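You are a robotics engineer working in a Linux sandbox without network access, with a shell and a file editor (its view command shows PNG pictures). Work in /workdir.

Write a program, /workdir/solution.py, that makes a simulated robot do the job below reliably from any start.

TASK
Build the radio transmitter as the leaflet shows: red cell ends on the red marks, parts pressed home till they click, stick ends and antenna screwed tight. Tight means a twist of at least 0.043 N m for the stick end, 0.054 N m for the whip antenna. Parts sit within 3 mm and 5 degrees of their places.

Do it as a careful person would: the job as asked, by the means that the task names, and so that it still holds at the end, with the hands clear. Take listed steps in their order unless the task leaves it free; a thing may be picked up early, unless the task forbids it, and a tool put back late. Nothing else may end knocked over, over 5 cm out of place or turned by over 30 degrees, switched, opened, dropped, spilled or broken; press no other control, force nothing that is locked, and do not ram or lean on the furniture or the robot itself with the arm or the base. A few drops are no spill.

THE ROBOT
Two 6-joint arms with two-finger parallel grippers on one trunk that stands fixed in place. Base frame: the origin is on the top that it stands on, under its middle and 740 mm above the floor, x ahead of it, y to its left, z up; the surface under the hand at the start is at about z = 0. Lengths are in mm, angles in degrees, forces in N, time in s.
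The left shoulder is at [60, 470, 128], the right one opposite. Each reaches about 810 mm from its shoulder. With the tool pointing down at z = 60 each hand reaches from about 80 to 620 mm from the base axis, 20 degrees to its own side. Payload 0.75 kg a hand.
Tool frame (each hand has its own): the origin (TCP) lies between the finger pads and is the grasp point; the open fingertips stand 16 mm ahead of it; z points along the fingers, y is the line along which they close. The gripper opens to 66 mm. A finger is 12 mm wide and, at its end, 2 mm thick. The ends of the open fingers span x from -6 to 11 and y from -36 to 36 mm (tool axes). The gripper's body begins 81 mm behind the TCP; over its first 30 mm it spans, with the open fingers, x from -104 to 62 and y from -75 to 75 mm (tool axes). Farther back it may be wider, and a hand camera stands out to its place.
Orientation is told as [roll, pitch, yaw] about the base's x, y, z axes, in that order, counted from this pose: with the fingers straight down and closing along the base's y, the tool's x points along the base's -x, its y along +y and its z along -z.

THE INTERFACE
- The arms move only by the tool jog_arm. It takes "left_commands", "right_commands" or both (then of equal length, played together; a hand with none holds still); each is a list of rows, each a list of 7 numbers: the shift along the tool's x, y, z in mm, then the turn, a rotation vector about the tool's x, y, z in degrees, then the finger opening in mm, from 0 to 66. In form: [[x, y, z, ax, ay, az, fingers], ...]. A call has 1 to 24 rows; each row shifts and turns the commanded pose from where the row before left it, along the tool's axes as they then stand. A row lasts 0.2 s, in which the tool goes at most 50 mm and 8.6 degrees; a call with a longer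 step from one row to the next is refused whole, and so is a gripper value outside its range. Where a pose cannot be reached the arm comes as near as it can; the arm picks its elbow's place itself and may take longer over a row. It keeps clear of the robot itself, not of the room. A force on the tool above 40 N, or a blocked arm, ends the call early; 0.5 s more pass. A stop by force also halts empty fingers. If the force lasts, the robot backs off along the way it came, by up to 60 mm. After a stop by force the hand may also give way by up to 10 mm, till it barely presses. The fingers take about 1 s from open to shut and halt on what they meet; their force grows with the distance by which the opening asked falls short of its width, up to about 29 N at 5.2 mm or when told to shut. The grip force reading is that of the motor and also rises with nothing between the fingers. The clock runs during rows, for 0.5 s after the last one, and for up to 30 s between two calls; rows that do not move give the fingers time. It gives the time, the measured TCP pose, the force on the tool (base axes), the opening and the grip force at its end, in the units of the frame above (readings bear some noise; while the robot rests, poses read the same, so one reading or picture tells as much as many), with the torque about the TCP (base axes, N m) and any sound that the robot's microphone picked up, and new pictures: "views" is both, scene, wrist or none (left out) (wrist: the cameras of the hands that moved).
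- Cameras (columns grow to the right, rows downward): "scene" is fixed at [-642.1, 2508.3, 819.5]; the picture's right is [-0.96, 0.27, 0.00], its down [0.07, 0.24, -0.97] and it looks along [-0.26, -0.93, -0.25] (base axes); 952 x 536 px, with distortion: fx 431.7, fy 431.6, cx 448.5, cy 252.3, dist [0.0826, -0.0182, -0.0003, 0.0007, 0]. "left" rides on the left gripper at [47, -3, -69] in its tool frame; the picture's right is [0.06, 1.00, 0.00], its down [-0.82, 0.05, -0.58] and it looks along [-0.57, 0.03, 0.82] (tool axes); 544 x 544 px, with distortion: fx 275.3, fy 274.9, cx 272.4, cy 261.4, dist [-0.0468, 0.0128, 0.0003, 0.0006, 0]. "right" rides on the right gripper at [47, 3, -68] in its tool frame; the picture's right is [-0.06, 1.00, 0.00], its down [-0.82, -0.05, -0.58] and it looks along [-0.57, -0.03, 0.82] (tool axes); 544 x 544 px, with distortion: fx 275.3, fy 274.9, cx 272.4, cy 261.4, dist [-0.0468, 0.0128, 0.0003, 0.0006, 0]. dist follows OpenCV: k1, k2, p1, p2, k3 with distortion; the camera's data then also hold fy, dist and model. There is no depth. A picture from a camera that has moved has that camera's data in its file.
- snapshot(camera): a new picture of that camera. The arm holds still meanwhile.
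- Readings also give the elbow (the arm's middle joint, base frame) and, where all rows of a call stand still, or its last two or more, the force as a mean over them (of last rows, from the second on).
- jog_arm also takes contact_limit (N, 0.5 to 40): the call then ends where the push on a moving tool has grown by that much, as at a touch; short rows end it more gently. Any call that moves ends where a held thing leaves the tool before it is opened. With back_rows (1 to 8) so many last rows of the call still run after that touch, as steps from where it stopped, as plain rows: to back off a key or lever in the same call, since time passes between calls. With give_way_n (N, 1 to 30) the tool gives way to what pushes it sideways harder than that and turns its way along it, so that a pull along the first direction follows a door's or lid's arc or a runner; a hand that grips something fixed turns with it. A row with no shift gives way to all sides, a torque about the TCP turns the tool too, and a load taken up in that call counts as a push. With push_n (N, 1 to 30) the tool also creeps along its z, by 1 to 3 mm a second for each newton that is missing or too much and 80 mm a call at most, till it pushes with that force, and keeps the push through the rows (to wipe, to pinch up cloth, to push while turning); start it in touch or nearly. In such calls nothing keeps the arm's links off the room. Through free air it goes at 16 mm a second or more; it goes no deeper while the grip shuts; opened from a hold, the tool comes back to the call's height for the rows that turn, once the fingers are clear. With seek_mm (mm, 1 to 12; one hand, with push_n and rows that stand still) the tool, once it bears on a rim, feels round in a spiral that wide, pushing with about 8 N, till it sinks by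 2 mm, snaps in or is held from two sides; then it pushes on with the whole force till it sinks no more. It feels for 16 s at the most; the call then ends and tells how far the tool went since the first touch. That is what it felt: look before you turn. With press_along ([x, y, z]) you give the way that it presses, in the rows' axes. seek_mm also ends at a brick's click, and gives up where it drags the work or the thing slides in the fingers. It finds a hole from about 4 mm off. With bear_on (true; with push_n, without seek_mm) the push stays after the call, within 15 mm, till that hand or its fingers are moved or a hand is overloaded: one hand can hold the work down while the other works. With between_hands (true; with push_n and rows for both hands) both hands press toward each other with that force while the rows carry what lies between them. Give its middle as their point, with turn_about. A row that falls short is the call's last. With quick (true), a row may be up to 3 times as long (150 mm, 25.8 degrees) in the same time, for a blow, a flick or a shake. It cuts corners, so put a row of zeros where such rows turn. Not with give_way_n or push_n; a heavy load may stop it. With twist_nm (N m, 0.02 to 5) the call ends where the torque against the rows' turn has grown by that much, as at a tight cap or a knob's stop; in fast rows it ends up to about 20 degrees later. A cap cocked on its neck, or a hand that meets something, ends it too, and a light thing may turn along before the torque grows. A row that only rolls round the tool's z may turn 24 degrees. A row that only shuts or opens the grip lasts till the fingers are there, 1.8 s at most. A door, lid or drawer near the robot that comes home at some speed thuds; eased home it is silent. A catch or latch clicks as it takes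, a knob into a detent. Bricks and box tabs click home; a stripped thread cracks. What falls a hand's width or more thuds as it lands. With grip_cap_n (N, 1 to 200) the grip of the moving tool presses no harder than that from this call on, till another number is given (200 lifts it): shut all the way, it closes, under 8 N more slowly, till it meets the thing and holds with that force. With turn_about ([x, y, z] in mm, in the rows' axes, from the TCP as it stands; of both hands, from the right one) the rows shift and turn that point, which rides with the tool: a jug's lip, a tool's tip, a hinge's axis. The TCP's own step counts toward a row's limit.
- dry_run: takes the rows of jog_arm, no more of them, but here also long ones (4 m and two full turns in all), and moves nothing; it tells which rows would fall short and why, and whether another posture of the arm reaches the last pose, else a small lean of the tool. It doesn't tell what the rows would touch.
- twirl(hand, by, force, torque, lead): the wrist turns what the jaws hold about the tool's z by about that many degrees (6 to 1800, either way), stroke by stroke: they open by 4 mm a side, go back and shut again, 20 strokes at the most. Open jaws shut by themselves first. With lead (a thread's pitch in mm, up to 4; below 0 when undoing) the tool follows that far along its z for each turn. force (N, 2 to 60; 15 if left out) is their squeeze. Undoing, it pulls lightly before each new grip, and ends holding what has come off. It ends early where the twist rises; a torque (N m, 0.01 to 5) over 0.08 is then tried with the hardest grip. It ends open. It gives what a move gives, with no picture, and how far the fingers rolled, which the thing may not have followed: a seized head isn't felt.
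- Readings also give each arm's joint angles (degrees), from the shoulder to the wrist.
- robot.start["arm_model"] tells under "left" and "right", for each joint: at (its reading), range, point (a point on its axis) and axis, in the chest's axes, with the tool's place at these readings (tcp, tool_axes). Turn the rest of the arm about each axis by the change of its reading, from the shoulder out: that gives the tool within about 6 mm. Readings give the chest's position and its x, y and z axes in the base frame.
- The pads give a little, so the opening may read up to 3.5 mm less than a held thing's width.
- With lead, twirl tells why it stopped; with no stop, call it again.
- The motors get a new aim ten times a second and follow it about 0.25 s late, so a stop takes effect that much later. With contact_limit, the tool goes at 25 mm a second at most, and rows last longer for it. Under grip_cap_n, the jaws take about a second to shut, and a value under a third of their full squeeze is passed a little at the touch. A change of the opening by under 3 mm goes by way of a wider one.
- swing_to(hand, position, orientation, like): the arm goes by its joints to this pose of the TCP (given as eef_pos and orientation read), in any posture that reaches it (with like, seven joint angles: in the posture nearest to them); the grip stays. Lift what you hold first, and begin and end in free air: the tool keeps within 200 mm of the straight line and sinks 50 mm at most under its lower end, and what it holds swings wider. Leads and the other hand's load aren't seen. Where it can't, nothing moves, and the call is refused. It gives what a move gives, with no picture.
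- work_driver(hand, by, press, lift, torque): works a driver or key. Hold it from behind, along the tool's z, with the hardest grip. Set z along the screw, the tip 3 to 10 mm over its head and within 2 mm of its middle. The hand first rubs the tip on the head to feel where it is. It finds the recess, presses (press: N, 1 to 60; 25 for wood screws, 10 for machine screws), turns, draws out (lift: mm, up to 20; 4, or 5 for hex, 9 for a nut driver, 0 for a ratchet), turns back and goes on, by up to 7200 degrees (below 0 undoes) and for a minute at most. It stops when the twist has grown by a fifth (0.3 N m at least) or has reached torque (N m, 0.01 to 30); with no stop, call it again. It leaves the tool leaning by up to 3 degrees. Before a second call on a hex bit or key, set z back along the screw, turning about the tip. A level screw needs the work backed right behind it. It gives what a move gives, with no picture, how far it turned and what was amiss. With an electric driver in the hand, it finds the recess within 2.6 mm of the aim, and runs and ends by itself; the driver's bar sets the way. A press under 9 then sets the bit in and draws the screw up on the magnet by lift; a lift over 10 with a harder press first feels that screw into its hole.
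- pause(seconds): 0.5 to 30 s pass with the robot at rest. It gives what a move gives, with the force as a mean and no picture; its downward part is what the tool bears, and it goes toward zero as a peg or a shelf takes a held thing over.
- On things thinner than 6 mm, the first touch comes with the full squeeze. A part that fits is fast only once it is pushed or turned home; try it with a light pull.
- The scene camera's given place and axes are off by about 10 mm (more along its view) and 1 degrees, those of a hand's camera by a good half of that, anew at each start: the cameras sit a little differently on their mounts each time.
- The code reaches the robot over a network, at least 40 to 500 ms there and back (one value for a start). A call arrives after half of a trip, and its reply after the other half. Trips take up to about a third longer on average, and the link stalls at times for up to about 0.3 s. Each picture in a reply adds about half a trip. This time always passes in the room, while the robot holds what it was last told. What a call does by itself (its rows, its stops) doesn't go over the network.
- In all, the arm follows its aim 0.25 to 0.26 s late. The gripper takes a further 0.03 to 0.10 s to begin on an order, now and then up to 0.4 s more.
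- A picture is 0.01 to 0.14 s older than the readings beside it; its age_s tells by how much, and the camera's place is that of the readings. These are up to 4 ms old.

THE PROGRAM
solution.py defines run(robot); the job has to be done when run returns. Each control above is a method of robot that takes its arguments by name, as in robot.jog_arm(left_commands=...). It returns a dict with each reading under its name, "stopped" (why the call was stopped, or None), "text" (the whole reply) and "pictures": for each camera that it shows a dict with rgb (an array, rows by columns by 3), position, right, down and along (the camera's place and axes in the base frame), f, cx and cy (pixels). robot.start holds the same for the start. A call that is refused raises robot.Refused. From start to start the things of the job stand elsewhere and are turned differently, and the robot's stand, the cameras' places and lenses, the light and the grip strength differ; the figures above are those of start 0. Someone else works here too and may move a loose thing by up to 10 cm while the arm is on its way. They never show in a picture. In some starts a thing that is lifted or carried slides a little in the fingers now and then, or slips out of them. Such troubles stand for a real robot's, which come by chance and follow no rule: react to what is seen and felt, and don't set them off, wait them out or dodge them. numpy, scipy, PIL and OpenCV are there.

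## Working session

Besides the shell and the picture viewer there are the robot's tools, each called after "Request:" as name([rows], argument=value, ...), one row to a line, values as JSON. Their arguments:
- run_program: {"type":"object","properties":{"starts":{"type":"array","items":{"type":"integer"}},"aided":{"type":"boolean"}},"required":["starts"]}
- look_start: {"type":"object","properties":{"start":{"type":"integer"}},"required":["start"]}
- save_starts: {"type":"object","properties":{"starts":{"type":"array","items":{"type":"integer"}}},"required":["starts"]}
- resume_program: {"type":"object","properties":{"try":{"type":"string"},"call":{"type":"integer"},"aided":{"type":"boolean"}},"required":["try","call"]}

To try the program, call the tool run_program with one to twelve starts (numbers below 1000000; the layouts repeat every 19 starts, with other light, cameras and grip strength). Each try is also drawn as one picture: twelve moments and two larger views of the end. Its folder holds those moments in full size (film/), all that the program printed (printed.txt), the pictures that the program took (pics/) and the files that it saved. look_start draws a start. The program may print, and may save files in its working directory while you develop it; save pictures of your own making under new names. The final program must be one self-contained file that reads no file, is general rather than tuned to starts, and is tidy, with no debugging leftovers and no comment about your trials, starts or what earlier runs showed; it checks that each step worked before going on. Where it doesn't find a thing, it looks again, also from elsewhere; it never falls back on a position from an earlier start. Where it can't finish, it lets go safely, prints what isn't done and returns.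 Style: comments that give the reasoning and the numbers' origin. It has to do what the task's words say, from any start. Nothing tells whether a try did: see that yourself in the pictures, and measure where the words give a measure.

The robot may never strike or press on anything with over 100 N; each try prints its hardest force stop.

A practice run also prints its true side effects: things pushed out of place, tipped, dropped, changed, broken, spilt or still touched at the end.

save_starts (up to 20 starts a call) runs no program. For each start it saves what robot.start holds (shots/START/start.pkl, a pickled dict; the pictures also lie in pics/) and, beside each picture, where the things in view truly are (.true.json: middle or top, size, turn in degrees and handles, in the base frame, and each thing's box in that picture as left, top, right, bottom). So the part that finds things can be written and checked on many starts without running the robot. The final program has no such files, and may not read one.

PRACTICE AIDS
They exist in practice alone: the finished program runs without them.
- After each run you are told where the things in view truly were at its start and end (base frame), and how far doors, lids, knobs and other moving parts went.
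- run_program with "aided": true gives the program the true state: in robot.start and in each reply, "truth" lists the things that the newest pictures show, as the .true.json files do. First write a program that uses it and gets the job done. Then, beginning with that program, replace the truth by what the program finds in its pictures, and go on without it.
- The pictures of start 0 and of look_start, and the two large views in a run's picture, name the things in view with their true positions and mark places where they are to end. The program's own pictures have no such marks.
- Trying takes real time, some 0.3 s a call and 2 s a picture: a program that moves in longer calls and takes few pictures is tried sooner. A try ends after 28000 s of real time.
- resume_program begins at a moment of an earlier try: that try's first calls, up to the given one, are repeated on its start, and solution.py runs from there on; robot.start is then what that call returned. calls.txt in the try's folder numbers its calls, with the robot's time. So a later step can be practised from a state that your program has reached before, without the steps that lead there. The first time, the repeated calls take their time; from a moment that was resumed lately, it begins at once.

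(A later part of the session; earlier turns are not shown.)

```bash
cd /workdir/dev && cat > cells.py <<'P'
import glob,re,sys,numpy as np
np.set_printoptions(precision=2,suppress=True,linewidth=190)
rows=[]
for f in sorted(sum((glob.glob('/workdir/runs/'+p+'*/log.txt') for p in sys.argv[1:]),[])):
    kind=None;S=[]
    for l in open(f):
        if ' PLAN ' in l: kind=l.split('PLAN ')[1].split(' [')[0];plan=l.split(']')[2].split()[:3];site=l.split('[')[-1].split()[0];S=[]
        if kind!='cell': continue
        m=re.search(r'sink to ([-\d.]+) \[(.*?)\]',l)
        if m: S.append(np.array(m[2].split(),float))
        m=re.search(r'seen offset \[(.*?)\]',l)
        if m: seen=np.array(m[1].split(),float)
        if 'ENTERED' in l or 'BLOCKED' in l:
            if S: rows.append((S[0][0],f[14:26],l.split()[0],' '.join(plan),site,l.split()[2],' '.join('(%.1f %.1f %.1f)'%tuple(s[:3]) for s in S),seen))
            S=[]
for r in sorted(rows,key=lambda r:r[0]): print(*r[1:])
P
python cells.py 024 026 028 029 | cut -c1-170
```

```text
029_start106 [190 right 180 -10 40. BLOCKED (-2.9 0.5 33.6) (-2.8 0.7 33.5) [-2.64  0.89 33.97  0.09  0.49  0.25]
029_start110 [271 right 180 -20 -40. BLOCKED (-2.5 0.8 33.9) (-2.8 -0.5 32.7) [-2.7  -0.27 32.76 -0.37  0.65 -0.47]
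024_start51/ [199 right 0 0 -40. ENTERED (-2.0 -1.1 31.4) (-2.2 -1.2 28.3) (-1.4 -0.8 25.5) (-1.4 -0.7 25.3) [-0.26  0.42 25.37  0.23  0.57  0.01]
029_start109 [196 right 180 0 40. BLOCKED (-1.9 0.9 34.0) (-2.4 0.9 33.6) [-2.36  0.88 33.58  0.44  0.78 -0.15]
029_start110 [193 right 180 -20 -40. BLOCKED (-1.7 0.9 31.7) (-1.7 0.1 29.2) (-0.5 0.4 25.6) (-0.5 0.1 25.5) [-8.89 -0.11 21.43 -0.38 17.55  0.3 ]
026_start63/ [156 right 180 0 40. BLOCKED (-1.3 0.4 33.8) (-1.1 0.4 30.9) (-0.8 0.4 28.2) (-0.6 0.2 26.3) [-0.95  0.11 27.19  0.1  10.79  0.32]
026_start72/ [195 right 180 -20 -40. BLOCKED (-1.1 -1.1 33.2) (-0.5 -0.8 28.9) (-0.4 -0.8 28.9) [-2.09 -1.03 29.21 -0.41  9.5  -0.28]
024_start65/ [193 right 180 -10 -40. ENTERED (-1.0 0.8 40.1) (-1.6 1.0 37.5) (0.5 1.5 32.6) (1.1 -0.2 24.7) (1.0 0.1 23.0) [ 0.66  0.44 22.65  0.15  0.14 -0.03]
024_start48/ [196 left 180 0 -40. ENTERED (-0.8 1.8 31.3) (-0.3 0.8 26.7) (-0.7 0.3 24.1) (-0.1 0.3 23.1) [ 0.17  0.9  22.97  0.2  -0.23  0.4 ]
026_start66/ [147 right 180 0 40. ENTERED (-0.8 0.5 33.1) (0.5 0.4 29.1) (0.0 0.1 26.6) (0.1 0.1 25.9) [-0.17 -0.27 25.43  0.33  0.23 -0.04]
029_start106 [239 left 0 0 -40. ENTERED (-0.8 -1.4 31.3) (-0.3 2.2 29.2) (-0.1 -0.1 23.8) (-0.1 -0.0 23.6) [ 0.05  0.03 23.52  0.54 -0.08  0.12]
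024_start53/ [194 right 180 -20 -40. ENTERED (-0.8 -0.7 33.7) (0.3 -0.4 31.1) (0.3 0.5 26.9) (0.4 -0.5 23.4) (0.3 -0.3 23.4) [ 1.4  -0.62 24.1  -0.39  0.06  0.73]
029_start109 [202 right 180 0 40. BLOCKED (-0.8 1.1 30.6) (-0.8 0.9 29.2) [-2.84  1.27 29.08  0.48  8.87  0.3 ]
024_start49/ [198 left 0 0 -40. ENTERED (-0.6 0.5 30.6) (0.0 0.6 26.7) (0.1 0.4 25.1) [ 0.3   0.42 25.25  0.12 -0.04  0.05]
026_start58/ [152 right 180 0 40. ENTERED (-0.6 -1.0 31.1) (-0.4 -0.2 26.3) (-0.5 -0.1 23.7) (-0.7 -0.1 23.5) [-0.04 -0.16 23.6   0.14  0.5   0.08]
026_start61/ [169 right 0 20 -40. ENTERED (-0.6 -0.2 31.5) (-0.3 -0.2 26.3) (-0.1 -0.1 23.0) (-0.2 -0.1 23.0) [ 0.04 -0.01 23.34 -0.08  0.35  0.04]
029_start109 [260 left 180 0 -40. ENTERED (-0.6 -0.1 31.7) (-0.1 0.4 26.5) (-0.1 0.1 24.9) [-0.08  0.24 24.6   0.26 -0.3  -0.28]
026_start59/ [203 right 0 0 40. ENTERED (-0.5 0.0 30.2) (-0.5 -0.1 28.1) (-0.5 -0.2 25.8) (-0.3 0.1 24.8) [-0.31 -0.11 24.41  0.18  0.36 -0.16]
024_start65/ [169 right 180 0 40. ENTERED (-0.4 0.4 33.4) (-0.2 1.0 31.4) (0.2 0.3 26.2) (0.1 -0.0 24.8) [ 0.29 -0.   24.22  0.07  0.2   0.07]
026_start62/ [187 left 0 0 -40. ENTERED (-0.3 0.4 30.2) (-0.2 0.2 26.6) (0.0 -0.1 24.1) (-0.2 -0.1 23.1) [ 0.21 -0.08 22.93  0.05 -0.01 -0.06]
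026_start67/ [162 right 180 0 40. BLOCKED (-0.3 0.7 33.5) (0.2 0.8 30.7) (0.3 0.9 30.2) [-0.37  0.85 27.48  0.18  5.98 -0.06]
026_start70/ [227 right 0 0 -40. BLOCKED (-0.3 0.4 32.8) (-0.1 0.1 30.6) (-0.1 0.3 28.9) [-0.2   0.16 28.31  0.21  0.21  0.02]
026_start58/ [185 left 0 0 -40. ENTERED (-0.3 -1.3 30.6) (-0.2 0.1 27.0) (0.2 0.2 23.6) (0.2 0.3 23.4) [ 0.34  0.36 23.88  0.18 -0.25 -0.05]
024_start48/ [165 right 180 0 40. BLOCKED (-0.3 -0.1 33.3) (-0.1 0.1 32.9) [ 0.03  0.09 30.59 -0.    0.16  0.16]
026_start59/ [178 left 180 0 -40. ENTERED (-0.2 -0.0 29.7) (0.0 0.6 25.9) (0.3 0.6 23.9) [ 0.08  0.32 23.95  0.   -0.07 -0.18]
024_start50/ [189 right 180 -10 40. ENTERED (-0.2 0.7 31.6) (0.3 0.3 26.6) (-0.1 0.3 25.0) [ 0.26  0.12 24.96  0.04  0.19 -0.19]
029_start107 [185 left 180 0 -40. ENTERED (-0.2 0.1 30.6) (0.3 0.2 26.2) (0.1 0.3 24.3) [ 0.15  0.16 23.34  0.2  -0.15 -0.14]
029_start112 [156 right 180 0 40. ENTERED (-0.2 0.7 31.7) (-0.1 0.1 27.0) (-0.0 -0.0 25.2) [-0.17 -0.16 25.1   0.15  0.23 -0.05]
024_start51/ [164 right 180 0 40. BLOCKED (-0.1 0.7 32.4) (0.2 0.6 30.2) (0.3 0.8 27.9) (0.4 0.6 26.6) [-1.21  0.74 27.18 -0.03 10.2  -0.39]
026_start61/ [150 right 180 0 40. ENTERED (-0.1 0.1 32.1) (-0.0 0.7 29.2) (-0.0 0.1 26.5) (-0.1 0.3 25.2) [ 0.37  0.08 25.08  0.01  0.07  0.01]
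024_start50/ [168 left 180 0 -40. ENTERED (-0.1 -0.2 31.4) (0.1 0.5 26.9) (-0.1 0.5 24.4) (-0.1 0.4 23.4) [ 0.05  0.4  23.28  0.18 -0.44  0.03]
026_start60/ [168 right 180 0 40. ENTERED (-0.1 0.3 33.2) (0.7 -0.5 28.8) (0.4 -0.2 26.6) (-0.1 -0.1 26.1) [ 0.55 -0.16 26.19  0.03  0.08  0.3 ]
029_start108 [150 right 180 0 40. ENTERED (-0.1 0.4 30.7) (0.2 0.0 26.9) (0.1 -0.0 26.0) [ 0.09  0.07 25.69  0.14  0.28 -0.25]
024_start51/ [157 right 180 0 40. BLOCKED (-0.1 1.1 32.5) (0.1 0.8 28.0) (-0.1 0.4 27.5) [ 0.49  0.4  27.23 -0.15 -0.42  0.1 ]
026_start67/ [191 left 180 0 -40. ENTERED (-0.1 0.0 31.3) (0.2 0.4 27.0) (0.6 0.4 25.1) [-0.08  0.2  25.    0.11 -0.05 -0.4 ]
029_start103 [162 right 180 0 40. ENTERED (-0.0 0.6 32.7) (0.2 0.3 29.2) (-0.1 0.3 27.4) [ 0.3   0.3  26.88  0.2   0.02  0.02]
024_start54/ [147 right 0 0 40. ENTERED (0.0 1.2 31.3) (0.6 0.2 26.7) (0.6 0.2 25.0) [ 0.61  0.28 24.81  0.24 -0.14 -0.01]
024_start51/ [190 right 0 0 -40. BLOCKED (0.1 0.0 33.9) (1.0 -0.6 29.7) (-0.6 1.1 29.1) [-0.16  0.78 28.91  0.31  0.36  0.08]
026_start63/ [186 left 0 20 -40. ENTERED (0.1 0.3 32.6) (0.2 0.4 29.1) (0.3 -0.0 25.8) (0.3 -0.0 24.5) [ 0.13 -0.01 24.35  0.09 -0.18 -0.12]
026_start66/ [170 right 180 0 -40. ENTERED (0.1 -0.9 31.6) (-0.2 1.1 28.5) (-0.2 0.4 26.0) (-0.0 0.3 24.5) [ 0.16 -0.06 24.1   0.07  0.23  0.22]
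029_start107 [204 right 180 -10 40. ENTERED (0.1 0.7 31.9) (0.5 0.3 27.8) (0.2 0.2 26.6) [ 0.42  0.06 26.54  0.04 -0.16 -0.02]
024_start57/ [176 right 180 0 40. ENTERED (0.1 1.1 31.4) (0.0 0.1 27.7) (-0.2 -0.2 23.2) (-0.2 -0.2 22.8) [ 0.19 -0.02 22.45  0.06  0.25  0.15]
028_start102 [167 left 0 -10 40. ENTERED (0.1 -0.7 31.2) (0.8 -0.2 27.3) (0.3 -0.1 25.2) (0.6 -0.0 23.5) [ 0.31  0.07 23.28  0.08 -0.32 -0.16]
026_start62/ [148 right 180 0 40. BLOCKED (0.1 0.4 33.2) (0.4 0.3 32.0) [ 0.15  0.34 29.65  0.08  1.6   0.2 ]
029_start104 [151 right 180 0 40. ENTERED (0.1 -0.7 30.7) (-0.0 0.1 27.1) (-0.1 0.4 26.0) [-0.29  0.13 25.57 -0.15  0.08  0.15]
024_start64/ [199 left 180 0 -40. ENTERED (0.1 -0.6 28.9) (0.6 -0.1 25.3) (0.2 0.2 20.8) [ 1.01 -0.21 22.07 -0.02  0.04  1.14]
024_start51/ [172 right 180 0 40. ENTERED (0.2 -2.6 29.4) (0.1 -0.2 26.6) (-0.0 -0.0 24.6) (0.2 -0.0 24.0) [ 0.14  0.2  23.7   0.17  0.16  0.07]
024_start55/ [171 right 180 0 -40. ENTERED (0.2 0.1 31.4) (0.4 0.9 28.6) (0.3 1.1 26.7) [ 0.08  1.13 26.72  0.05 -0.05  0.27]
029_start111 [181 right 180 0 -40. ENTERED (0.2 -0.0 30.4) (0.2 -0.0 26.6) (0.2 0.3 25.5) [ 0.37  0.34 25.06  0.25 -0.15 -0.02]
029_start108 [169 right 0 0 -40. ENTERED (0.2 0.7 30.4) (-0.1 0.2 27.3) (-0.4 0.1 25.3) (-0.5 -0.1 23.7) [-0.2  -0.12 23.69 -0.01  0.14  0.02]
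029_start105 [208 left 180 0 -40. ENTERED (0.2 -0.3 33.0) (-0.3 -0.1 28.8) (-0.1 0.1 26.4) (-0.1 0.0 25.0) [-0.15  0.16 24.66  0.12 -0.09 -0.01]
024_start54/ [166 left 0 0 -40. ENTERED (0.3 0.5 31.9) (-0.1 0.6 28.1) (-0.1 -0.4 26.7) [ 0.2  -0.19 26.81  0.05  0.02  0.13]
026_start75/ [172 left 180 0 -40. ENTERED (0.3 2.1 31.1) (0.1 2.4 28.5) (0.3 1.3 26.2) (0.2 0.7 23.9) (0.2 0.8 23.6) [ 0.41  0.44 23.35  0.49  0.17  0.22]
029_start111 [162 left 0 0 40. ENTERED (0.3 -0.2 31.6) (0.2 -0.5 27.3) (0.1 -0.7 24.9) (0.2 -0.6 23.8) [ 0.16 -0.64 23.69 -0.45 -0.03  0.02]
029_start114 [182 left 180 10 -40. ENTERED (0.3 0.3 31.6) (0.3 0.1 27.2) (0.6 0.2 25.6) [ 0.79  0.39 25.88  0.22 -0.57 -0.02]
028_start102 [200 left 0 0 -40. ENTERED (0.3 0.5 32.2) (0.3 0.4 28.2) (0.3 0.3 26.3) [ 0.19  0.24 25.65 -0.06 -0.22  0.01]
029_start113 [152 left 180 0 -40. ENTERED (0.4 -1.6 29.1) (0.2 0.3 26.0) (-0.1 0.4 23.4) (-0.2 0.5 23.0) [ 0.07  0.3  22.95  0.29  0.12  0.22]
024_start49/ [164 right 180 -10 40. ENTERED (0.4 0.3 31.0) (0.0 -0.3 26.9) (-0.2 -0.3 25.4) [ 0.17 -0.24 25.55 -0.15  2.09  0.41]
029_start110 [231 right 180 -20 -40. BLOCKED (0.4 -0.2 26.5) (0.3 -0.5 25.8) [-6.17 -0.24 22.87  0.03 16.06  0.43]
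029_start113 [171 right 180 0 40. ENTERED (0.4 0.8 30.0) (0.8 -0.0 26.6) (0.6 -0.4 25.8) [ 0.71 -0.43 25.5  -0.15 -0.15 -0.02]
029_start106 [230 left 0 0 -40. BLOCKED (0.4 1.5 32.9) (0.5 0.1 29.7) (0.3 0.3 28.5) [ 0.09  0.22 27.91  0.21 -0.13 -0.04]
026_start76/ [170 right 180 0 40. ENTERED (0.4 -0.5 29.7) (-0.2 -0.1 27.3) (-0.8 -0.1 25.6) [ 0.37  0.09 25.06  0.41  0.44  0.3 ]
029_start110 [184 right 180 -20 -40. BLOCKED (0.4 0.3 30.6) (0.7 -0.0 27.9) (-0.0 -3.1 27.7) [ 0.42 -2.38 27.64 -0.63  0.15  0.18]
024_start53/ [170 right 180 0 40. ENTERED (0.5 1.2 28.8) (0.4 -0.1 25.4) (0.4 -0.2 22.9) (0.3 -0.3 22.7) [ 0.56 -0.32 22.4  -0.18 -0.2  -0.01]
026_start76/ [191 left 180 10 -40. ENTERED (0.5 -1.3 30.4) (0.5 0.4 28.1) (0.6 0.5 27.1) [ 0.86  0.32 26.93  0.18 -0.53  0.06]
026_start75/ [192 right 180 0 40. ENTERED (0.5 0.5 30.4) (1.0 -0.1 26.3) (0.6 -0.5 25.9) [ 0.75 -0.78 25.66 -0.12 -0.1   0.36]
029_start110 [160 right 180 0 40. ENTERED (0.5 -1.1 32.4) (0.2 0.1 28.4) (0.7 -0.2 25.9) (0.7 -0.6 25.6) [ 0.7  -0.38 25.7  -0.09 -0.13  0.02]
026_start63/ [149 right 180 0 40. BLOCKED (0.5 0.4 31.0) (0.6 -0.0 26.8) (0.6 -0.1 25.6) [ 0.05  0.14 25.9   0.17  2.57  0.28]
024_start56/ [163 left 180 0 -40. ENTERED (0.5 0.2 30.1) (0.2 0.1 26.2) (0.2 0.3 25.0) [-0.24  0.6  24.62 -0.1  -0.16  0.19]
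024_start52/ [163 left 180 0 -40. ENTERED (0.5 0.7 29.7) (0.5 0.5 25.9) (0.5 0.2 23.4) (0.7 0.2 22.6) [ 0.7   0.12 22.72 -0.02 -0.46  0.06]
024_start57/ [193 left 180 10 -40. ENTERED (0.5 -0.2 30.6) (0.5 0.2 25.8) (0.3 0.6 24.2) [ 0.46  0.68 24.31  0.38 -0.52  0.24]
024_start56/ [185 right 180 0 40. ENTERED (0.6 -0.0 32.5) (0.7 0.3 27.4) (0.7 -0.6 26.0) [ 0.67 -0.6  25.79 -0.29  0.03 -0.04]
026_start62/ [155 right 180 0 40. ENTERED (0.6 0.5 28.7) (0.1 0.3 26.4) (0.1 0.4 26.0) [ 0.5   0.03 25.47  0.01  0.   -0.13]
024_start48/ [173 right 180 0 40. ENTERED (0.6 -1.4 30.2) (0.5 -0.6 25.4) (-0.6 -0.2 25.2) [ 0.26 -0.22 25.04  0.15  0.22  0.29]
026_start67/ [155 right 180 0 40. BLOCKED (0.6 -0.7 28.9) (-1.0 -0.1 27.6) [ 0.28  0.01 27.54  0.01  0.19  0.23]
024_start53/ [161 right 180 0 40. BLOCKED (0.6 0.7 31.1) (0.3 -0.7 30.7) [ 0.19 -0.83 30.68 -0.49 -0.07  0.01]
029_start110 [290 right 180 -20 -40. ENTERED (0.7 3.3 28.8) (1.1 0.5 26.8) [ 0.8   0.45 26.82  0.19  0.13 -0.1 ]
026_start70/ [236 right 0 0 -40. ENTERED (0.7 -0.7 30.1) (0.3 -0.6 26.3) (0.1 -0.2 23.6) (-0.2 -0.1 23.5) [ 0.07 -0.03 23.44  0.01  0.36 -0.  ]
029_start105 [182 right 180 0 40. ENTERED (0.7 1.7 30.6) (0.8 1.1 27.5) (0.8 0.3 26.4) [ 0.45  0.36 26.26  0.03  0.07 -0.07]
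024_start52/ [185 right 180 0 40. ENTERED (0.7 -0.3 26.7) (0.8 0.1 23.8) (-0.0 0.3 23.4) [ 0.28  0.12 23.61  0.03  0.07  0.07]
024_start55/ [151 right 180 0 40. ENTERED (0.8 -0.4 29.4) (0.3 -0.2 26.9) (0.4 0.2 26.1) [ 0.54  0.17 25.97  0.13  0.07 -0.04]
026_start70/ [158 right 180 0 40. ENTERED (0.8 0.5 31.6) (0.8 0.5 27.6) (0.2 0.6 26.2) [ 0.36  0.24 25.95  0.07  0.02  0.45]
029_start104 [174 right 180 0 -40. ENTERED (0.8 -0.3 32.3) (0.9 -0.0 27.1) (0.6 0.2 26.1) [ 0.49  0.18 26.03 -0.11 -0.35 -0.14]
029_start109 [191 right 180 0 40. BLOCKED (0.8 -0.3 27.7) (-0.9 0.8 28.1) [ 0.53  0.75 27.98  0.28  0.31  0.64]
029_start114 [161 right 180 0 40. ENTERED (0.8 -1.1 32.1) (-0.1 -0.5 28.9) (-0.5 0.1 26.7) (-0.6 -0.3 24.2) (-0.7 -0.4 24.0) [ 0.31 -0.14 23.67 -0.14  0.44  0.39]
024_start53/ [154 right 180 0 40. BLOCKED (0.8 0.6 32.4) (0.4 -1.4 32.7) [ 0.21 -1.25 32.67 -0.5   0.16 -0.1 ]
026_start63/ [163 right 180 0 40. ENTERED (0.8 -0.3 31.0) (0.4 -0.1 28.4) (0.7 -0.3 26.3) (0.6 -0.3 26.0) [ 0.43 -0.15 25.89  0.02 -0.12 -0.06]
029_start109 [242 right 180 0 40. ENTERED (0.9 -0.4 28.3) (1.0 0.0 26.2) (-1.0 0.9 25.4) [ 0.4   0.26 25.29  0.25  0.47  0.56]
029_start112 [174 right 180 0 -40. ENTERED (1.0 -0.6 29.6) (0.3 0.1 26.8) (0.0 0.3 25.7) [ 0.44  0.14 25.66 -0.03 -0.22 -0.04]
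024_start48/ [159 right 180 0 40. BLOCKED (1.0 1.4 32.7) (0.1 1.1 30.8) [-0.01  1.18 30.77  0.31  0.25 -0.29]
026_start67/ [169 right 180 0 40. ENTERED (1.1 -0.9 29.1) (0.5 -0.3 26.3) (0.5 -0.2 25.9) [ 0.49 -0.1  25.54  0.02 -0.18  0.03]
026_start60/ [186 right 180 -10 -40. ENTERED (1.1 -0.6 28.3) (-0.3 0.6 26.6) [ 0.51  0.32 26.59  0.29  0.24  0.38]
029_start103 [183 right 180 -20 -40. ENTERED (1.1 -0.1 29.5) (0.2 0.5 26.7) (-0.1 0.7 25.8) [ 0.45  0.44 25.46 -0.12 -0.05  0.12]
029_start110 [285 right 180 -20 -40. BLOCKED (1.2 -1.1 30.8) (0.3 -1.2 28.9) [ 0.51 -1.22 29.19 -0.18  0.33  0.11]
026_start72/ [174 right 180 0 40. ENTERED (1.2 -0.4 28.7) (1.0 -0.4 24.6) (1.1 -0.4 22.8) [ 0.7  -0.34 22.64 -0.2   0.02 -0.27]
026_start72/ [203 right 180 -20 -40. ENTERED (1.3 1.9 30.0) (1.2 -0.5 22.5) (1.2 -0.5 20.6) [ 0.42  0.   20.44 -0.22 -0.09 -0.07]
029_start110 [278 right 180 -20 -40. BLOCKED (1.7 1.1 30.6) (0.5 -1.8 30.2) [ 0.47 -1.74 29.74 -0.44  0.45  0.16]
024_start64/ [218 right 180 -20 40. ENTERED (1.9 -1.4 28.9) (1.3 0.1 26.6) (0.3 0.1 26.3) [-4.42  0.19 24.04 -0.08  4.02  0.12]
029_start106 [197 right 180 -10 40. ENTERED (3.4 0.0 24.6) (2.0 -0.2 22.1) (0.2 -0.4 21.8) [ 0.46 -0.43 21.66 -0.2   0.07 -0.27]
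```

```bash
cd /workdir && ls runs/029_start109/p00[2-6]*.png | head -30; grep -n "PLAN" runs/029_start109/log.txt | head -5
```

```text
runs/029_start109/p0020_left.png
runs/029_start109/p0022_right.png
runs/029_start109/p0023_right.png
runs/029_start109/p0025_right.png
runs/029_start109/p0026_right.png
runs/029_start109/p0028_right.png
runs/029_start109/p0031_left.png
runs/029_start109/p0032_left.png
runs/029_start109/p0033_left.png
runs/029_start109/p0034_left.png
runs/029_start109/p0035_left.png
runs/029_start109/p0036_left.png
runs/029_start109/p0037_left.png
runs/029_start109/p0039_right.png
runs/029_start109/p0040_right.png
runs/029_start109/p0041_right.png
runs/029_start109/p0042_right.png
runs/029_start109/p0043_right.png
runs/029_start109/p0044_right.png
runs/029_start109/p0045_right.png
runs/029_start109/p0047_left.png
runs/029_start109/p0052_left.png
runs/029_start109/p0054_left.png
runs/029_start109/p0055_left.png
runs/029_start109/p0058_left.png
runs/029_start109/p0066_right.png
18:[45 318s] PLAN screen [469.51 252.32] left 0 0 0.36  [ 0. 12.] 0.00
39:[64 406s] PLAN button [ 450.18 -113.37] right 180 -20 4.28  [78. 59.] 0.00
62:[85 482s] PLAN button [485.38  -1.25] right 270 -20 11.28 relay [120.  45.] 180.00
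71:[104 611s] PLAN button [447.11 -77.95] right 270 0 9.01 relay [120.  45.] 180.00
80:[118 674s] PLAN button [120.51  44.62] left 90 0 0.01  [-78.  59.] 0.00
```

```bash
cd /workdir && ls && ls dev src runs | head -100 && wc -l src/*
```

```text
__pycache__
builds
dev
pics
runs
shots
solution.py
src
start0
tmp
dev:
aims.py
ba0.py
blk.py
build.sh
c102.py
case0.py
case1.py
case2.py
case3.py
cells.py
chk.py
core.py
cs.py
cs2.py
cs3.py
cs4.py
cs5.py
cs6.py
ed.py
final.sh
final_027.py
fing0.py
fing1.py
fr0.py
fr1.py
fr2.py
full.py
gaps.py
held.py
held2.py
held3.py
held4.py
hov.py
hv2.py
kin0.py
kin1.py
lay.py
lg.sh
lib0.py
lib1.py
miss.py
mkres.sh
mont.py
mv.py
part.sh
parts0.py
proxy.py
res.py
scr.py
scz.py
see.py
see2.py
slips.py
slips2.py
src_v1
src_v2
src_v3
src_v4
src_v5
src_v6
st.py
sv.py
sv2.py
sv3.py
t1.py
t10.py
t11.py
t12.py
t13.py
t14.py
t15.py
t16.py
t17.py
t18.py
t2.py
t3.py
t4.py
t5.py
t6.py
t7.py
t8.py
t9.py
tr.py
vis0.py
x1.py
x10.py
x2.py
x3.py
x4.py
x5.py
x6.py
x7.py
x8.py
xlib.py

runs:
002_start15
003_start0
004_start0
   118 src/a_geometry.py
   315 src/b_vision.py
   243 src/c_shapes.py
   132 src/d_chain.py
   244 src/e_arm.py
   111 src/f_survey.py
   168 src/g_table.py
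   159 src/h_plan.py
   318 src/i_hand.py
   248 src/j_job.py
  2056 total
```

```bash
cd /workdir && cat src/h_plan.py src/i_hand.py
```

```text
# ---------------------------------------------------------------- choosing arm and grasp

LEANS = (0, 10, -10, 20, -20, 30, -30)  # about the fingers' line of closing; 30 degrees add 100 mm of reach
YAWS = range(0, 360, 30)  # tried where any turn about the vertical will do
PLAY = 5.0  # between each open finger and the part
RELAY_COST = 9.0  # of setting a part down for a second grasp: as much as leaning 30 degrees


@dataclass
class Grasp:
    """A way for one arm to hold a part."""
    kind: Kind
    arm: Arm
    yaw: float  # of the tool, in the part's frame
    lean: float

    @property
    def width(self):
        return self.kind.size[1 if self.yaw % 180 == 0 else 0]

    @property
    def tool(self):
        """The tool's pose in the part's frame.  Round parts lie on the tool's axis, to be turned."""
        lowest_corner = 5 * abs(np.sin(np.radians(self.lean)))  # a fingertip is 10 mm wide
        tips = self.kind.grip + lowest_corner
        tool = upright(0, 0, tips + TIP, self.yaw) @ frame(place=-X * PAD_MIDDLE * bool(self.kind.symmetry))
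        return leaned(tool, Z * (tips + 3), tool[:3, 1], self.lean)


@dataclass
class Plan:
    cost: float
    grasp: Grasp
    goal: np.ndarray  # the part's pose there: in the case's frame, or in the base frame for a relay
    relay: bool = False


def grasps(kind, arm):
    leans = LEANS[:5] if kind is ANTENNA else LEANS  # or its top would touch the camera
    yaws = range(0, 360, 90) if kind.symmetry else YAWS
    every = [Grasp(kind, arm, yaw, lean) for lean in leans for yaw in yaws]
    return [grasp for grasp in every if grasp.width + 2 * PLAY <= OPEN]


def strain(grasp, pose, rise, blocks, clutter):
    """How awkward it is to hold a part at a pose, coming from so far above; infinite if it cannot be.

    Each of these costs about 1: an arm within 15 mm of straight, a wrist within 25 degrees of its
    stop, and a hand with less than 5 mm to spare.  The blocks are drawn some 3 mm too large.
    """
    arm, tool = grasp.arm, pose @ grasp.tool
    stretch, roll = max(arm.stretch(tool), arm.stretch(shifted(tool, Z * rise))), abs(arm.roll(tool))
    if not 200 < stretch < REACH - 3 or roll > 160:
        return np.inf
    points = apply(tool, gripper_points(grasp.width + 2 * PLAY))
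    free = clearance(points, blocks)
    if free < -3:
        return np.inf
    return (max(stretch - 565, 0) / 25) ** 2 + (roll / 150) ** 4 + (max(7 - free, 0) / 2.5) ** 2 + clutter.risk(points)


def possible(grasp, pose, rise):
    """Whether the joints' ranges allow it, which takes longer to tell than the strain."""
    return all(grasp.arm.posture(shifted(pose @ grasp.tool, Z * z)) is not None for z in (0, rise))


class Planner:
    """Finds the easiest way of a part to a site, directly or by way of a bare spot on the table."""

    def __init__(self, table, arms, part, site):
        self.table, self.arms, self.part, self.kind = table, arms, part, part.kind
        self.around, self.on_case = table.blocks(part), table.blocks(part, on_case=True)
        self.goals = [level(*site, self.kind.seat, yaw) for yaw in range(0, 360, self.kind.symmetry or 30)]
        self.rise = self.kind.rim - self.kind.seat + 4  # the part comes from over its site's rim
        self.ends = {}  # what is known of the sites; grasps that differ only by the part's symmetry share it

    def on_table(self, grasp, pose):
        return strain(grasp, pose, self.kind.lift, self.around, self.table.clutter)

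    def end(self, grasp):
        """The cheapest way to stand at the site with a grasp."""
        key = grasp.arm, grasp.yaw % (self.kind.symmetry or 30), grasp.lean
        if key not in self.ends:
            options = [(strain(grasp, self.table.case @ goal, self.rise, self.on_case, self.table.clutter), goal)
                       for goal in self.goals]
            self.ends[key] = grasp.yaw, sorted(options, key=lambda option: option[0])
        yaw, options = self.ends[key]
        for cost, goal in options:
            goal = goal @ level(0, 0, 0, yaw - grasp.yaw)
            if cost < np.inf and possible(grasp, self.table.case @ goal, self.rise):
                return cost, goal
        return np.inf, None

    def starts(self, pose):
        """The grasps for the part at a pose, with their costs, the cheapest first."""
        options = [(self.on_table(grasp, pose), grasp) for arm in self.arms for grasp in grasps(self.kind, arm)]
        return sorted([option for option in options if option[0] < np.inf], key=lambda option: option[0])

    def direct(self, pose):
        """The best plan with one grasp.  Leaning costs most here: it makes it harder to press and to see."""
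        best = Plan(np.inf, None, None)
        options = [(cost + (grasp.lean / 10) ** 2, grasp) for cost, grasp in self.starts(pose)]
        for cost, grasp in sorted(options, key=lambda option: option[0]):
            if cost >= best.cost:
                break
            more, goal = self.end(grasp)
            if cost + more < best.cost and possible(grasp, pose, self.kind.lift):
                best = Plan(cost + more, grasp, goal)
        return best

    def spots(self, arms):
        """A few bare spots for the part.  An upright hand reaches 530 mm out with ease, a leaning one 640."""
        radius = np.hypot(*self.kind.size[:2]) / 2
        ranked = []
        for spot in (300, 0, 0) + grid((X, 180, 15), (Y, 330, 15)):
            reach = max(np.linalg.norm((spot - arm.chain.shoulder)[:2]) for arm in arms)
            if reach < 640:
                spare = self.table.room(spot, self.part) - radius
                way = np.linalg.norm(spot - self.part.pose[:3, 3])
                if spare > 10:
                    ranked.append((max(reach - 530, 0) / 15 + max(40 - spare, 0) / 5 + way / 200, spot))
        chosen = []
        for _, spot in sorted(ranked, key=lambda entry: entry[0]):
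            if len(chosen) < 3 and all(np.linalg.norm(spot - other) > 50 for other in chosen):
                chosen.append(spot)
        return chosen

    def relay(self):
        """The best plan for setting the part down where a second grasp can take it to the site."""
        best, kind, here = Plan(np.inf, None, None), self.kind, self.part.pose
        options = sorted(((cost + abs(grasp.lean) / 15, grasp) for cost, grasp in self.starts(here)),
                         key=lambda option: option[0])
        firsts = list(islice(((cost, grasp) for cost, grasp in options if possible(grasp, here, kind.lift)), 3))
        if not firsts:
            return best
        site = apply(self.table.case, self.goals[0][:3, 3])
        arms = firsts[0][1].arm, min(self.arms, key=lambda arm: np.linalg.norm((site - arm.chain.shoulder)[:2]))
        # A round part's yaw does not matter to the second grasp, so the first may leave it at any.
        yaws, spins = (YAWS, [0]) if kind.symmetry else ([0], YAWS)
        for spot, yaw in product(self.spots(arms), yaws):
            onward = self.direct(level(*spot, yaw))
            for (cost, grasp), spin in product(firsts, spins):
                pose = level(*spot, yaw + spin)
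                cost += RELAY_COST + onward.cost + self.on_table(grasp, pose)
                if cost < best.cost and possible(grasp, pose, kind.lift):
                    best = Plan(cost, grasp, pose, relay=True)
        return best

    def refuge(self, grasp):
        """Where a part that is held with this grasp is best put down; at worst, where it was taken."""
        poses = [level(*spot, yaw) for spot in self.spots([grasp.arm]) for yaw in YAWS]
        return min(poses, key=lambda pose: self.on_table(grasp, pose), default=self.part.spot())

    def best(self):
        """Relays take long to plan, so they are left out where they cannot be much better."""
        direct = self.direct(self.part.pose)
        return direct if direct.cost <= RELAY_COST + 1 else min(direct, self.relay(), key=lambda plan: plan.cost)


# ---------------------------------------------------------------- handling a part

CRUISE = 100.0  # fingertips and loads travel this high, over the antenna in its holder (90 mm)
PRESSES = (10, 18, 25, 31, 37)  # N; the clips take from 8 to 31, and the arm stops at 40


def travel(arm, target, load=None, **options):
    """Straight up, across above everything, and down to the target."""
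    def aloft(pose):
        lowest = (pose @ load.pose)[2, 3] if load else apply(pose, Z * TIP)[2]
        return arm.pulled_in(shifted(pose, Z * max(CRUISE - lowest, 0)))

    arm.move(aloft(arm.pose), aloft(target), target, pace=(30, 45, 25), **options)


def withdraw(arm, kind):
    """Rise from round a part, and look back at it from above."""
    rises = kind.lift / 2, kind.lift, kind.hover
    return arm.look(*(arm.leaned_out(shifted(arm.pose, Z * rise)) for rise in rises), pace=(8, 10, 20))


def press_until_snap(arm, point, forces=PRESSES):
    """Press harder and harder until a clip is heard; then take the load off the arm."""
    for force in forces:
        if "snap" in arm.sounds:
            break
        try:
            arm.bear(force, point)
        except Trouble:
            break  # the arm's own limit on force
        say('   press', force, apply(arm.pose, Z * TIP), 'F', np.array(arm.reply[arm.side + '_contact_force']), arm.sounds)  # DEV
    arm.bear(0, point)
    return "snap" in arm.sounds


class Load:
    """A part between the fingers."""

    def __init__(self, grasp, part):
        self.grasp, self.part, self.kind, self.arm = grasp, part, grasp.kind, grasp.arm
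        # The pads centre the part and square it; only along them does it stay where it stood.
        ideal, standing = inverse(grasp.tool), inverse(self.arm.pose) @ part.pose
        self.pose = shifted(ideal, (standing - ideal)[:3, 3] * (1, 0, 1))  # in the tool's frame
        self.measured = False
        self.offset = np.zeros(2)  # by how much it is aimed aside, against the arm's drift on the way down

    @property
    def place(self):
        return self.arm.pose @ self.pose

    def held(self):
        """The pads give, so the opening reads up to 3.5 mm less than the part's width."""
        return self.arm.opening == 0 and -4.5 < self.arm.width - self.grasp.width < 3

    def check(self):
        if not self.held():
            raise Trouble(f"the {self.kind.name} is not in the fingers")

    def see(self, picture, shape=None):
        """Measure how the part sits in the fingers.

        The first picture has the plain table behind it.  Over the case, edges behind the part can make
        it seem nearer than it is, so a later picture counts only if it shows a slide or a pivot.
        """
        self.check()
        shape, tool = shape or self.kind.shape, inverse(self.arm.chain.mount())
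        axes = inverse(self.pose) @ frame(place=Z * (TIP - 4))
        about_pads = np.linalg.inv(carry(axes))

        def prior(shift, pivot):
            leeway = 0.25 if self.measured else 1  # between the pads it can only slide and pivot
            return about_pads.T @ spread((shift, 0.5 * leeway, shift), (0.7 * leeway, pivot, leeway)) @ about_pads

        before = tool @ self.pose
        fit = fit_part(picture, shape, before, prior(0.7, 2))
        if fit.support < 0.6:  # it may have slid or pivoted a long way
            trials = [tool @ leaned(self.pose, Z * (TIP - 4), Y, angle) for angle in range(-24, 25, 4)]
            for start in search_edges(picture, shape, trials, grid((tool[:3, 0], 8, 1), (tool[:3, 2], 9, 1.5)), 3):
                other = fit_part(picture, shape, start, prior(3, 5), (6, 4, 2.5, 2))
                fit = other if other.support > fit.support + 0.12 else fit
        # It has moved if its top has by more than a fit's scatter (1.8 px), or its ends by 1 mm in a pivot.
        was, now = (picture.project(apply(pose, Z * self.kind.size[2])) for pose in (before, fit.pose))
        pivot = np.radians(np.linalg.norm(gap(before, fit.pose)[3:]))
        moved = np.linalg.norm(now - was) > 1.8 or pivot * self.kind.size[0] / 2 > 0.96
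        say('   held', fit.support, fit.votes, 'change', gap(before, fit.pose), 'vs ideal', gap(inverse(self.grasp.tool), inverse(tool) @ fit.pose), 'w', self.arm.width, 'SLID' * int(moved and self.measured))  # DEV
        if fit.support > 0.4 and (moved or not self.measured):
            self.pose, self.measured = inverse(tool) @ fit.pose, True
        keep('held', self.arm.side, self.kind.name, tool @ self.pose, self.arm.chain.mount(), self.arm.width)  # DEV

    def tool_for(self, place):
        """The tool's pose that brings the part to a pose."""
        return place @ inverse(self.pose)

    def sink(self, base, *heights, pace=3):
        """Move down over a pose, perhaps into touch, and learn how the arm drifts meanwhile."""
        self.arm.move(*(self.tool_for(base @ level(*self.offset, z)) for z in heights), pace=pace, free=False)
        place = gap(base, self.place)
        self.offset = np.clip(self.offset - 0.4 * place[:2], -1.5, 1.5)
        say('   sink to', heights[-1], place, 'aim', self.offset, 'F', np.array(self.arm.reply[self.arm.side + '_contact_force']))  # DEV
        return place[2]

    def lower(self, base, floor, stride=5.0):
        """Go down over a pose until the part stops or is at the floor.

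        The force reading is too rough for a touch, but the arm is soft: a stride that is blocked
        presses with no more than some 2 N for each mm.
        """
        while (before := gap(base, self.place)[2]) > floor + 0.7:
            wanted = max(before - stride, floor - 1.5)
            if before - self.sink(base, wanted) < 0.4 * (before - wanted):
                return


def pick(part, grasp):
    """Take a part that has just been seen from above."""
    arm, lift = grasp.arm, part.kind.lift

    def over(height):
        return shifted(part.pose @ grasp.tool, Z * height)

    arm.move(over(lift), pace=10)
    arm.settle(over(lift), (2, 4, 2))  # well within the fingers' play
    arm.move(over(3), pace=8)  # a halt to learn the lags by, so that the tips do not meet the table
    arm.move(over(0), pace=8)
    arm.settle(over(0), (1, 1, 1))
    say('   down', np.array(arm.miss(over(0))))  # DEV
    arm.grip(0)
    return Load(grasp, part)


def set_down(load, goal):
    """Stand a part on the table, and return a picture of it from above."""
    arm = load.arm
    travel(arm, arm.pulled_in(load.tool_for(shifted(goal, Z * 20))), load, views="wrist")
    load.see(arm.picture())
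    arm.move(load.tool_for(shifted(goal, Z * 5)), pace=6)
    load.lower(goal, -4, stride=3.5)
    load.part.pose, load.part.stance = level(*load.place[:2, 3], 0, yaw_of(load.place)), STANDING[load.kind]
    arm.bear(0, load.place[:3, 3])  # or the arm would jump as it lets go
    arm.grip(load.grasp.width + 2 * PLAY)
    return withdraw(arm, load.kind)


# ---------------------------------------------------------------- fitting a part

TRIES = 6  # for anything that goes wrong by chance now and then
STROKE = 160.0  # the last joint turns this far each way for a screw; its stops are at 175
LEAD = 0.7  # mm that a screw sinks in one turn, as for the 4 mm thread that it is
# The pads slip at about 0.006 N m for each N of squeeze.  A screw is run down with so light a grip
# that an early end of its thread cannot turn the case; its last turn is slow, with the hardest grip.
LIGHT_GRIP, SNUG = 10.0, 0.035
TIGHTER = 1.4  # the twist asked for over the twist needed: a margin for the noise of the reading


class Fitting:
    """One part on its way into its place on the case.  The goal is its pose there."""

    def __init__(self, table, grasp, goal):
        self.table, self.grasp, self.arm, self.kind = table, grasp, grasp.arm, grasp.kind
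        self.part = Part(self.kind, shifted(goal, -Z * self.kind.turns * LEAD))
        self.below = shifted(goal, -Z * self.kind.seat)  # on the table under the goal, in the case's frame
        self.site = table.case @ self.below  # the same in the base frame, as the arm last saw it
        self.free_turn = 360 * self.kind.turns - 100  # how far a screw surely still runs freely

    def among(self, pose):
        """The part's shape with all that can hide it at a pose over the site."""
        return copy(self.kind.shape).add(self.table.assembly(self.part), inverse(self.below @ pose), edges=False)

    def see_site(self, picture, pose):
        """Measure the site afresh, with the part at a pose in front of it."""
        self.site = self.table.see_case(picture, self.part, pose) @ self.below

    def see(self, load):
        """Part and case are measured in one picture, so the arm's errors drop out between them."""
        picture = self.arm.picture()
        load.see(picture, self.among(inverse(self.site) @ load.place))
        self.see_site(picture, load.place)
        say('  seen offset', gap(self.site, load.place))  # DEV
        return gap(self.site, load.place)

    def over(self, load, height):
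        """The tool's pose that holds the part at a height over the rim of its place."""
        return load.tool_for(self.site @ level(0, 0, self.kind.rim + height))

    def line_up(self, load):
        """Correct in small steps down till the part's middle is within 0.9 mm, and its ends 0.35 mm more."""
        for height in (4.5, 4, 3.5):
            self.arm.move(self.over(load, height), pace=6, views="wrist")
            offset = self.see(load)
            if np.hypot(*offset[:2]) < 0.9 and np.radians(abs(offset[5])) * self.kind.size[0] / 2 < 0.35:
                return

    def enter(self, load):
        """Let the part down into its place and press it; tell whether a clip took it.

        If it lands on the rim, it is lifted for a new try; and so it is, once, if its clip stays silent.
        """
        arm, kind, pressed = self.arm, self.kind, False
        arm.sounds = ""
        travel(arm, arm.pulled_in(self.over(load, 18)), load, views="wrist")
        self.see(load)
        for _ in range(TRIES + 1):
            self.line_up(load)
            load.sink(self.site, kind.rim + 2.5, kind.rim - 2.5, pace=2.5)
            load.lower(self.site, kind.seat)
            arm.look()
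            offset = self.see(load)
            height, slant = offset[2], np.radians(abs(offset[3:5])) @ kind.size[1::-1] / 2  # of its corners
            if height + slant < kind.gate or "snap" in arm.sounds:
                say('  ENTERED', kind.name, _, height + slant)  # DEV
                snapped = press_until_snap(arm, apply(load.place, Z * kind.grip), PRESSES if kind.clip else ())
                if snapped or pressed or not kind.clip:
                    return snapped
                pressed = True
            say('  BLOCKED', kind.name, height + slant)  # DEV
            # Straight up, so that a part which has pivoted is levelled only once it is clear.
            clear = shifted(arm.pose, Z * max(kind.rim + 10 - (height - slant), 5))
            arm.move(arm.pulled_in(clear, FULL_REACH - 2), pace=6, free=False, rest=1)
        raise Trouble(f"the {kind.name} does not go into its place")

    def leave(self):
        """Let go, unless the fingers have shut beside the part, and rise clear of its top."""
        arm, kind = self.arm, self.kind
        if arm.opening == 0 and arm.width > 5:
            arm.grip(self.grasp.width + 2 * PLAY)
        rise = kind.rim + kind.top + 8 - apply(arm.pose, Z * TIP)[2]
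        if rise > 0:
            arm.move(*(arm.leaned_out(shifted(arm.pose, Z * rise * share)) for share in (0.5, 1)), pace=9, rest=0)

    def poised(self, tips):
        """The most upright pose in reach with the fingertips at a height over the site."""
        arm, place = self.arm, apply(self.site, Z * (tips + TIP))
        yaw = arm.bearing(upright(*place, 0)) + STROKE if self.kind.turns else yaw_of(self.site) + self.grasp.yaw
        return arm.leaned_out(upright(*place, yaw))

    def in_place(self):
        """Look from above whether the part has stayed in its place; if it seems not, look from higher up."""
        arm, kind = self.arm, self.kind
        self.site, arm.opening = self.table.case @ self.below, self.grasp.width + 2 * PLAY
        for higher in (0, 25):
            travel(arm, self.poised(kind.seat + kind.grip + kind.hover + higher), views="wrist")
            picture = arm.picture()
            self.see_site(picture, self.site @ level(0, 0, kind.seat))
            view, starts = inverse(picture.camera) @ self.site, [level(0, 0, kind.seat + z) for z in (-3, 0, 3)]
            prior = spread((0.7, 0.7, 1.5), (1, 1, 1.5 if kind.symmetry else 0.1))  # the play in its place
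            fit = max((fit_edges(picture, self.among(start), view @ start, prior, reaches=(3, 2, 2))
                       for start in starts), key=lambda one: one.support)
            keep('left', None, kind.name, fit.pose, None, None)  # DEV
            say('  LEFT AT', kind.name, fit.support, fit.votes, gap(view, fit.pose))  # DEV
            if fit.support > 0.45 and gap(view, fit.pose)[2] < kind.gate + 1:
                return True
        return False

    def push_home(self):
        """Press on the part's top with both fingertips, next to its edges and clear of any knob."""
        arm, kind = self.arm, self.kind
        arm.opening = 3 if kind is CELL else self.grasp.width - 6
        top = kind.gate + kind.size[2]
        arm.move(self.poised(top + 12), self.poised(top + 4), pace=8)
        arm.settle(self.poised(top + 4), (1, 2, 2))
        for tips in np.arange(top, top + kind.seat - kind.gate - 3, -3):
            arm.move(self.poised(tips), pace=3, free=False)
            if apply(arm.pose, Z * TIP)[2] > tips + 2:  # they bear on it
                break
        if not press_until_snap(arm, apply(arm.pose, Z * TIP)):
            raise Trouble(f"the {kind.name} does not click home")

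    def check_grip(self):
        if self.arm.width < self.kind.size[0] - 4:
            raise Trouble(f"the fingers have lost the {self.kind.name}")

    def tighten(self):
        """One slow stroke.  Tell how far it went before the twist rose; infinite if that never did.

        At 3 degrees a row the stop comes in time.  The twist counts from the start of a call, so each
        call of 64 degrees is preceded by a turn back of 9.
        """
        arm = self.arm
        start = arm.clockwise * arm.joints[5]
        for onset in range(0, 250, 55):
            if onset:
                arm.spin(start + onset)
            stopped = arm.spin(start + onset + 64, 3, twist_nm=TIGHTER * self.kind.twist)
            say('  slow', stopped, arm.clockwise * arm.joints[5] - start, arm.width, np.array(arm.reply[arm.side + '_ft_torque']), arm.sounds)  # DEV
            self.check_grip()
            if stopped:
                return arm.clockwise * arm.joints[5] - start
        return np.inf

    def screw(self):
        """Come down round the part and turn it, stroke by stroke, till it is tight in two grips running."""
        arm, kind, turned = self.arm, self.kind, np.inf
        middle = kind.seat - kind.turns * LEAD / 2  # the pads are long enough for all of its way down
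        tips = middle + min(kind.grip, 7)  # on the antenna's thick foot, where the pads hold best
        arm.settle(self.poised(kind.seat + kind.grip + kind.hover), (2, 4, 2))
        arm.move(*(self.poised(height) for height in np.linspace(kind.seat + kind.top + 6, tips, 3)), pace=8)
        for _ in range(20):  # twice what the longer thread needs, as a thread may take late
            arm.opening, running = kind.size[0] + 2 * PLAY, self.free_turn > 2 * STROKE
            arm.spin(-STROKE, views="wrist")
            self.see_site(arm.picture(), self.site @ level(0, 0, middle))
            say('  centre', np.array(arm.miss(self.poised(tips))), lean_of(self.poised(tips)))  # DEV
            arm.settle(self.poised(tips), (1.5, 3, 2))
            arm.grip(0, LIGHT_GRIP if running else HARDEST_GRIP)
            arm.bear(2, apply(arm.pose, Z * TIP), rest=0)  # so that the thread takes
            say('  gripped', arm.width, arm.reply[arm.side + '_gripper_force'], np.array(arm.miss(self.poised(tips))))  # DEV
            self.check_grip()
            if not arm.near(self.poised(tips), (2.5, 4.5, 3)):  # the turn would wring it out of the pads
                continue
            if running:
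                self.free_turn = 0 if arm.spin(STROKE, 16, twist_nm=SNUG) else self.free_turn - 2 * STROKE
                say('  stroke', _, self.free_turn, arm.joints[5] * arm.clockwise + STROKE, arm.width, np.array(arm.reply[arm.side + '_ft_torque']), arm.sounds)  # DEV
                self.check_grip()
            else:
                before, turned = turned, self.tighten()
                if before < np.inf and turned < 35:  # the arm and the pads give some 20 degrees
                    say('  TIGHT', _)  # DEV
                    return
        raise Trouble(f"the {kind.name} does not get tight")
```

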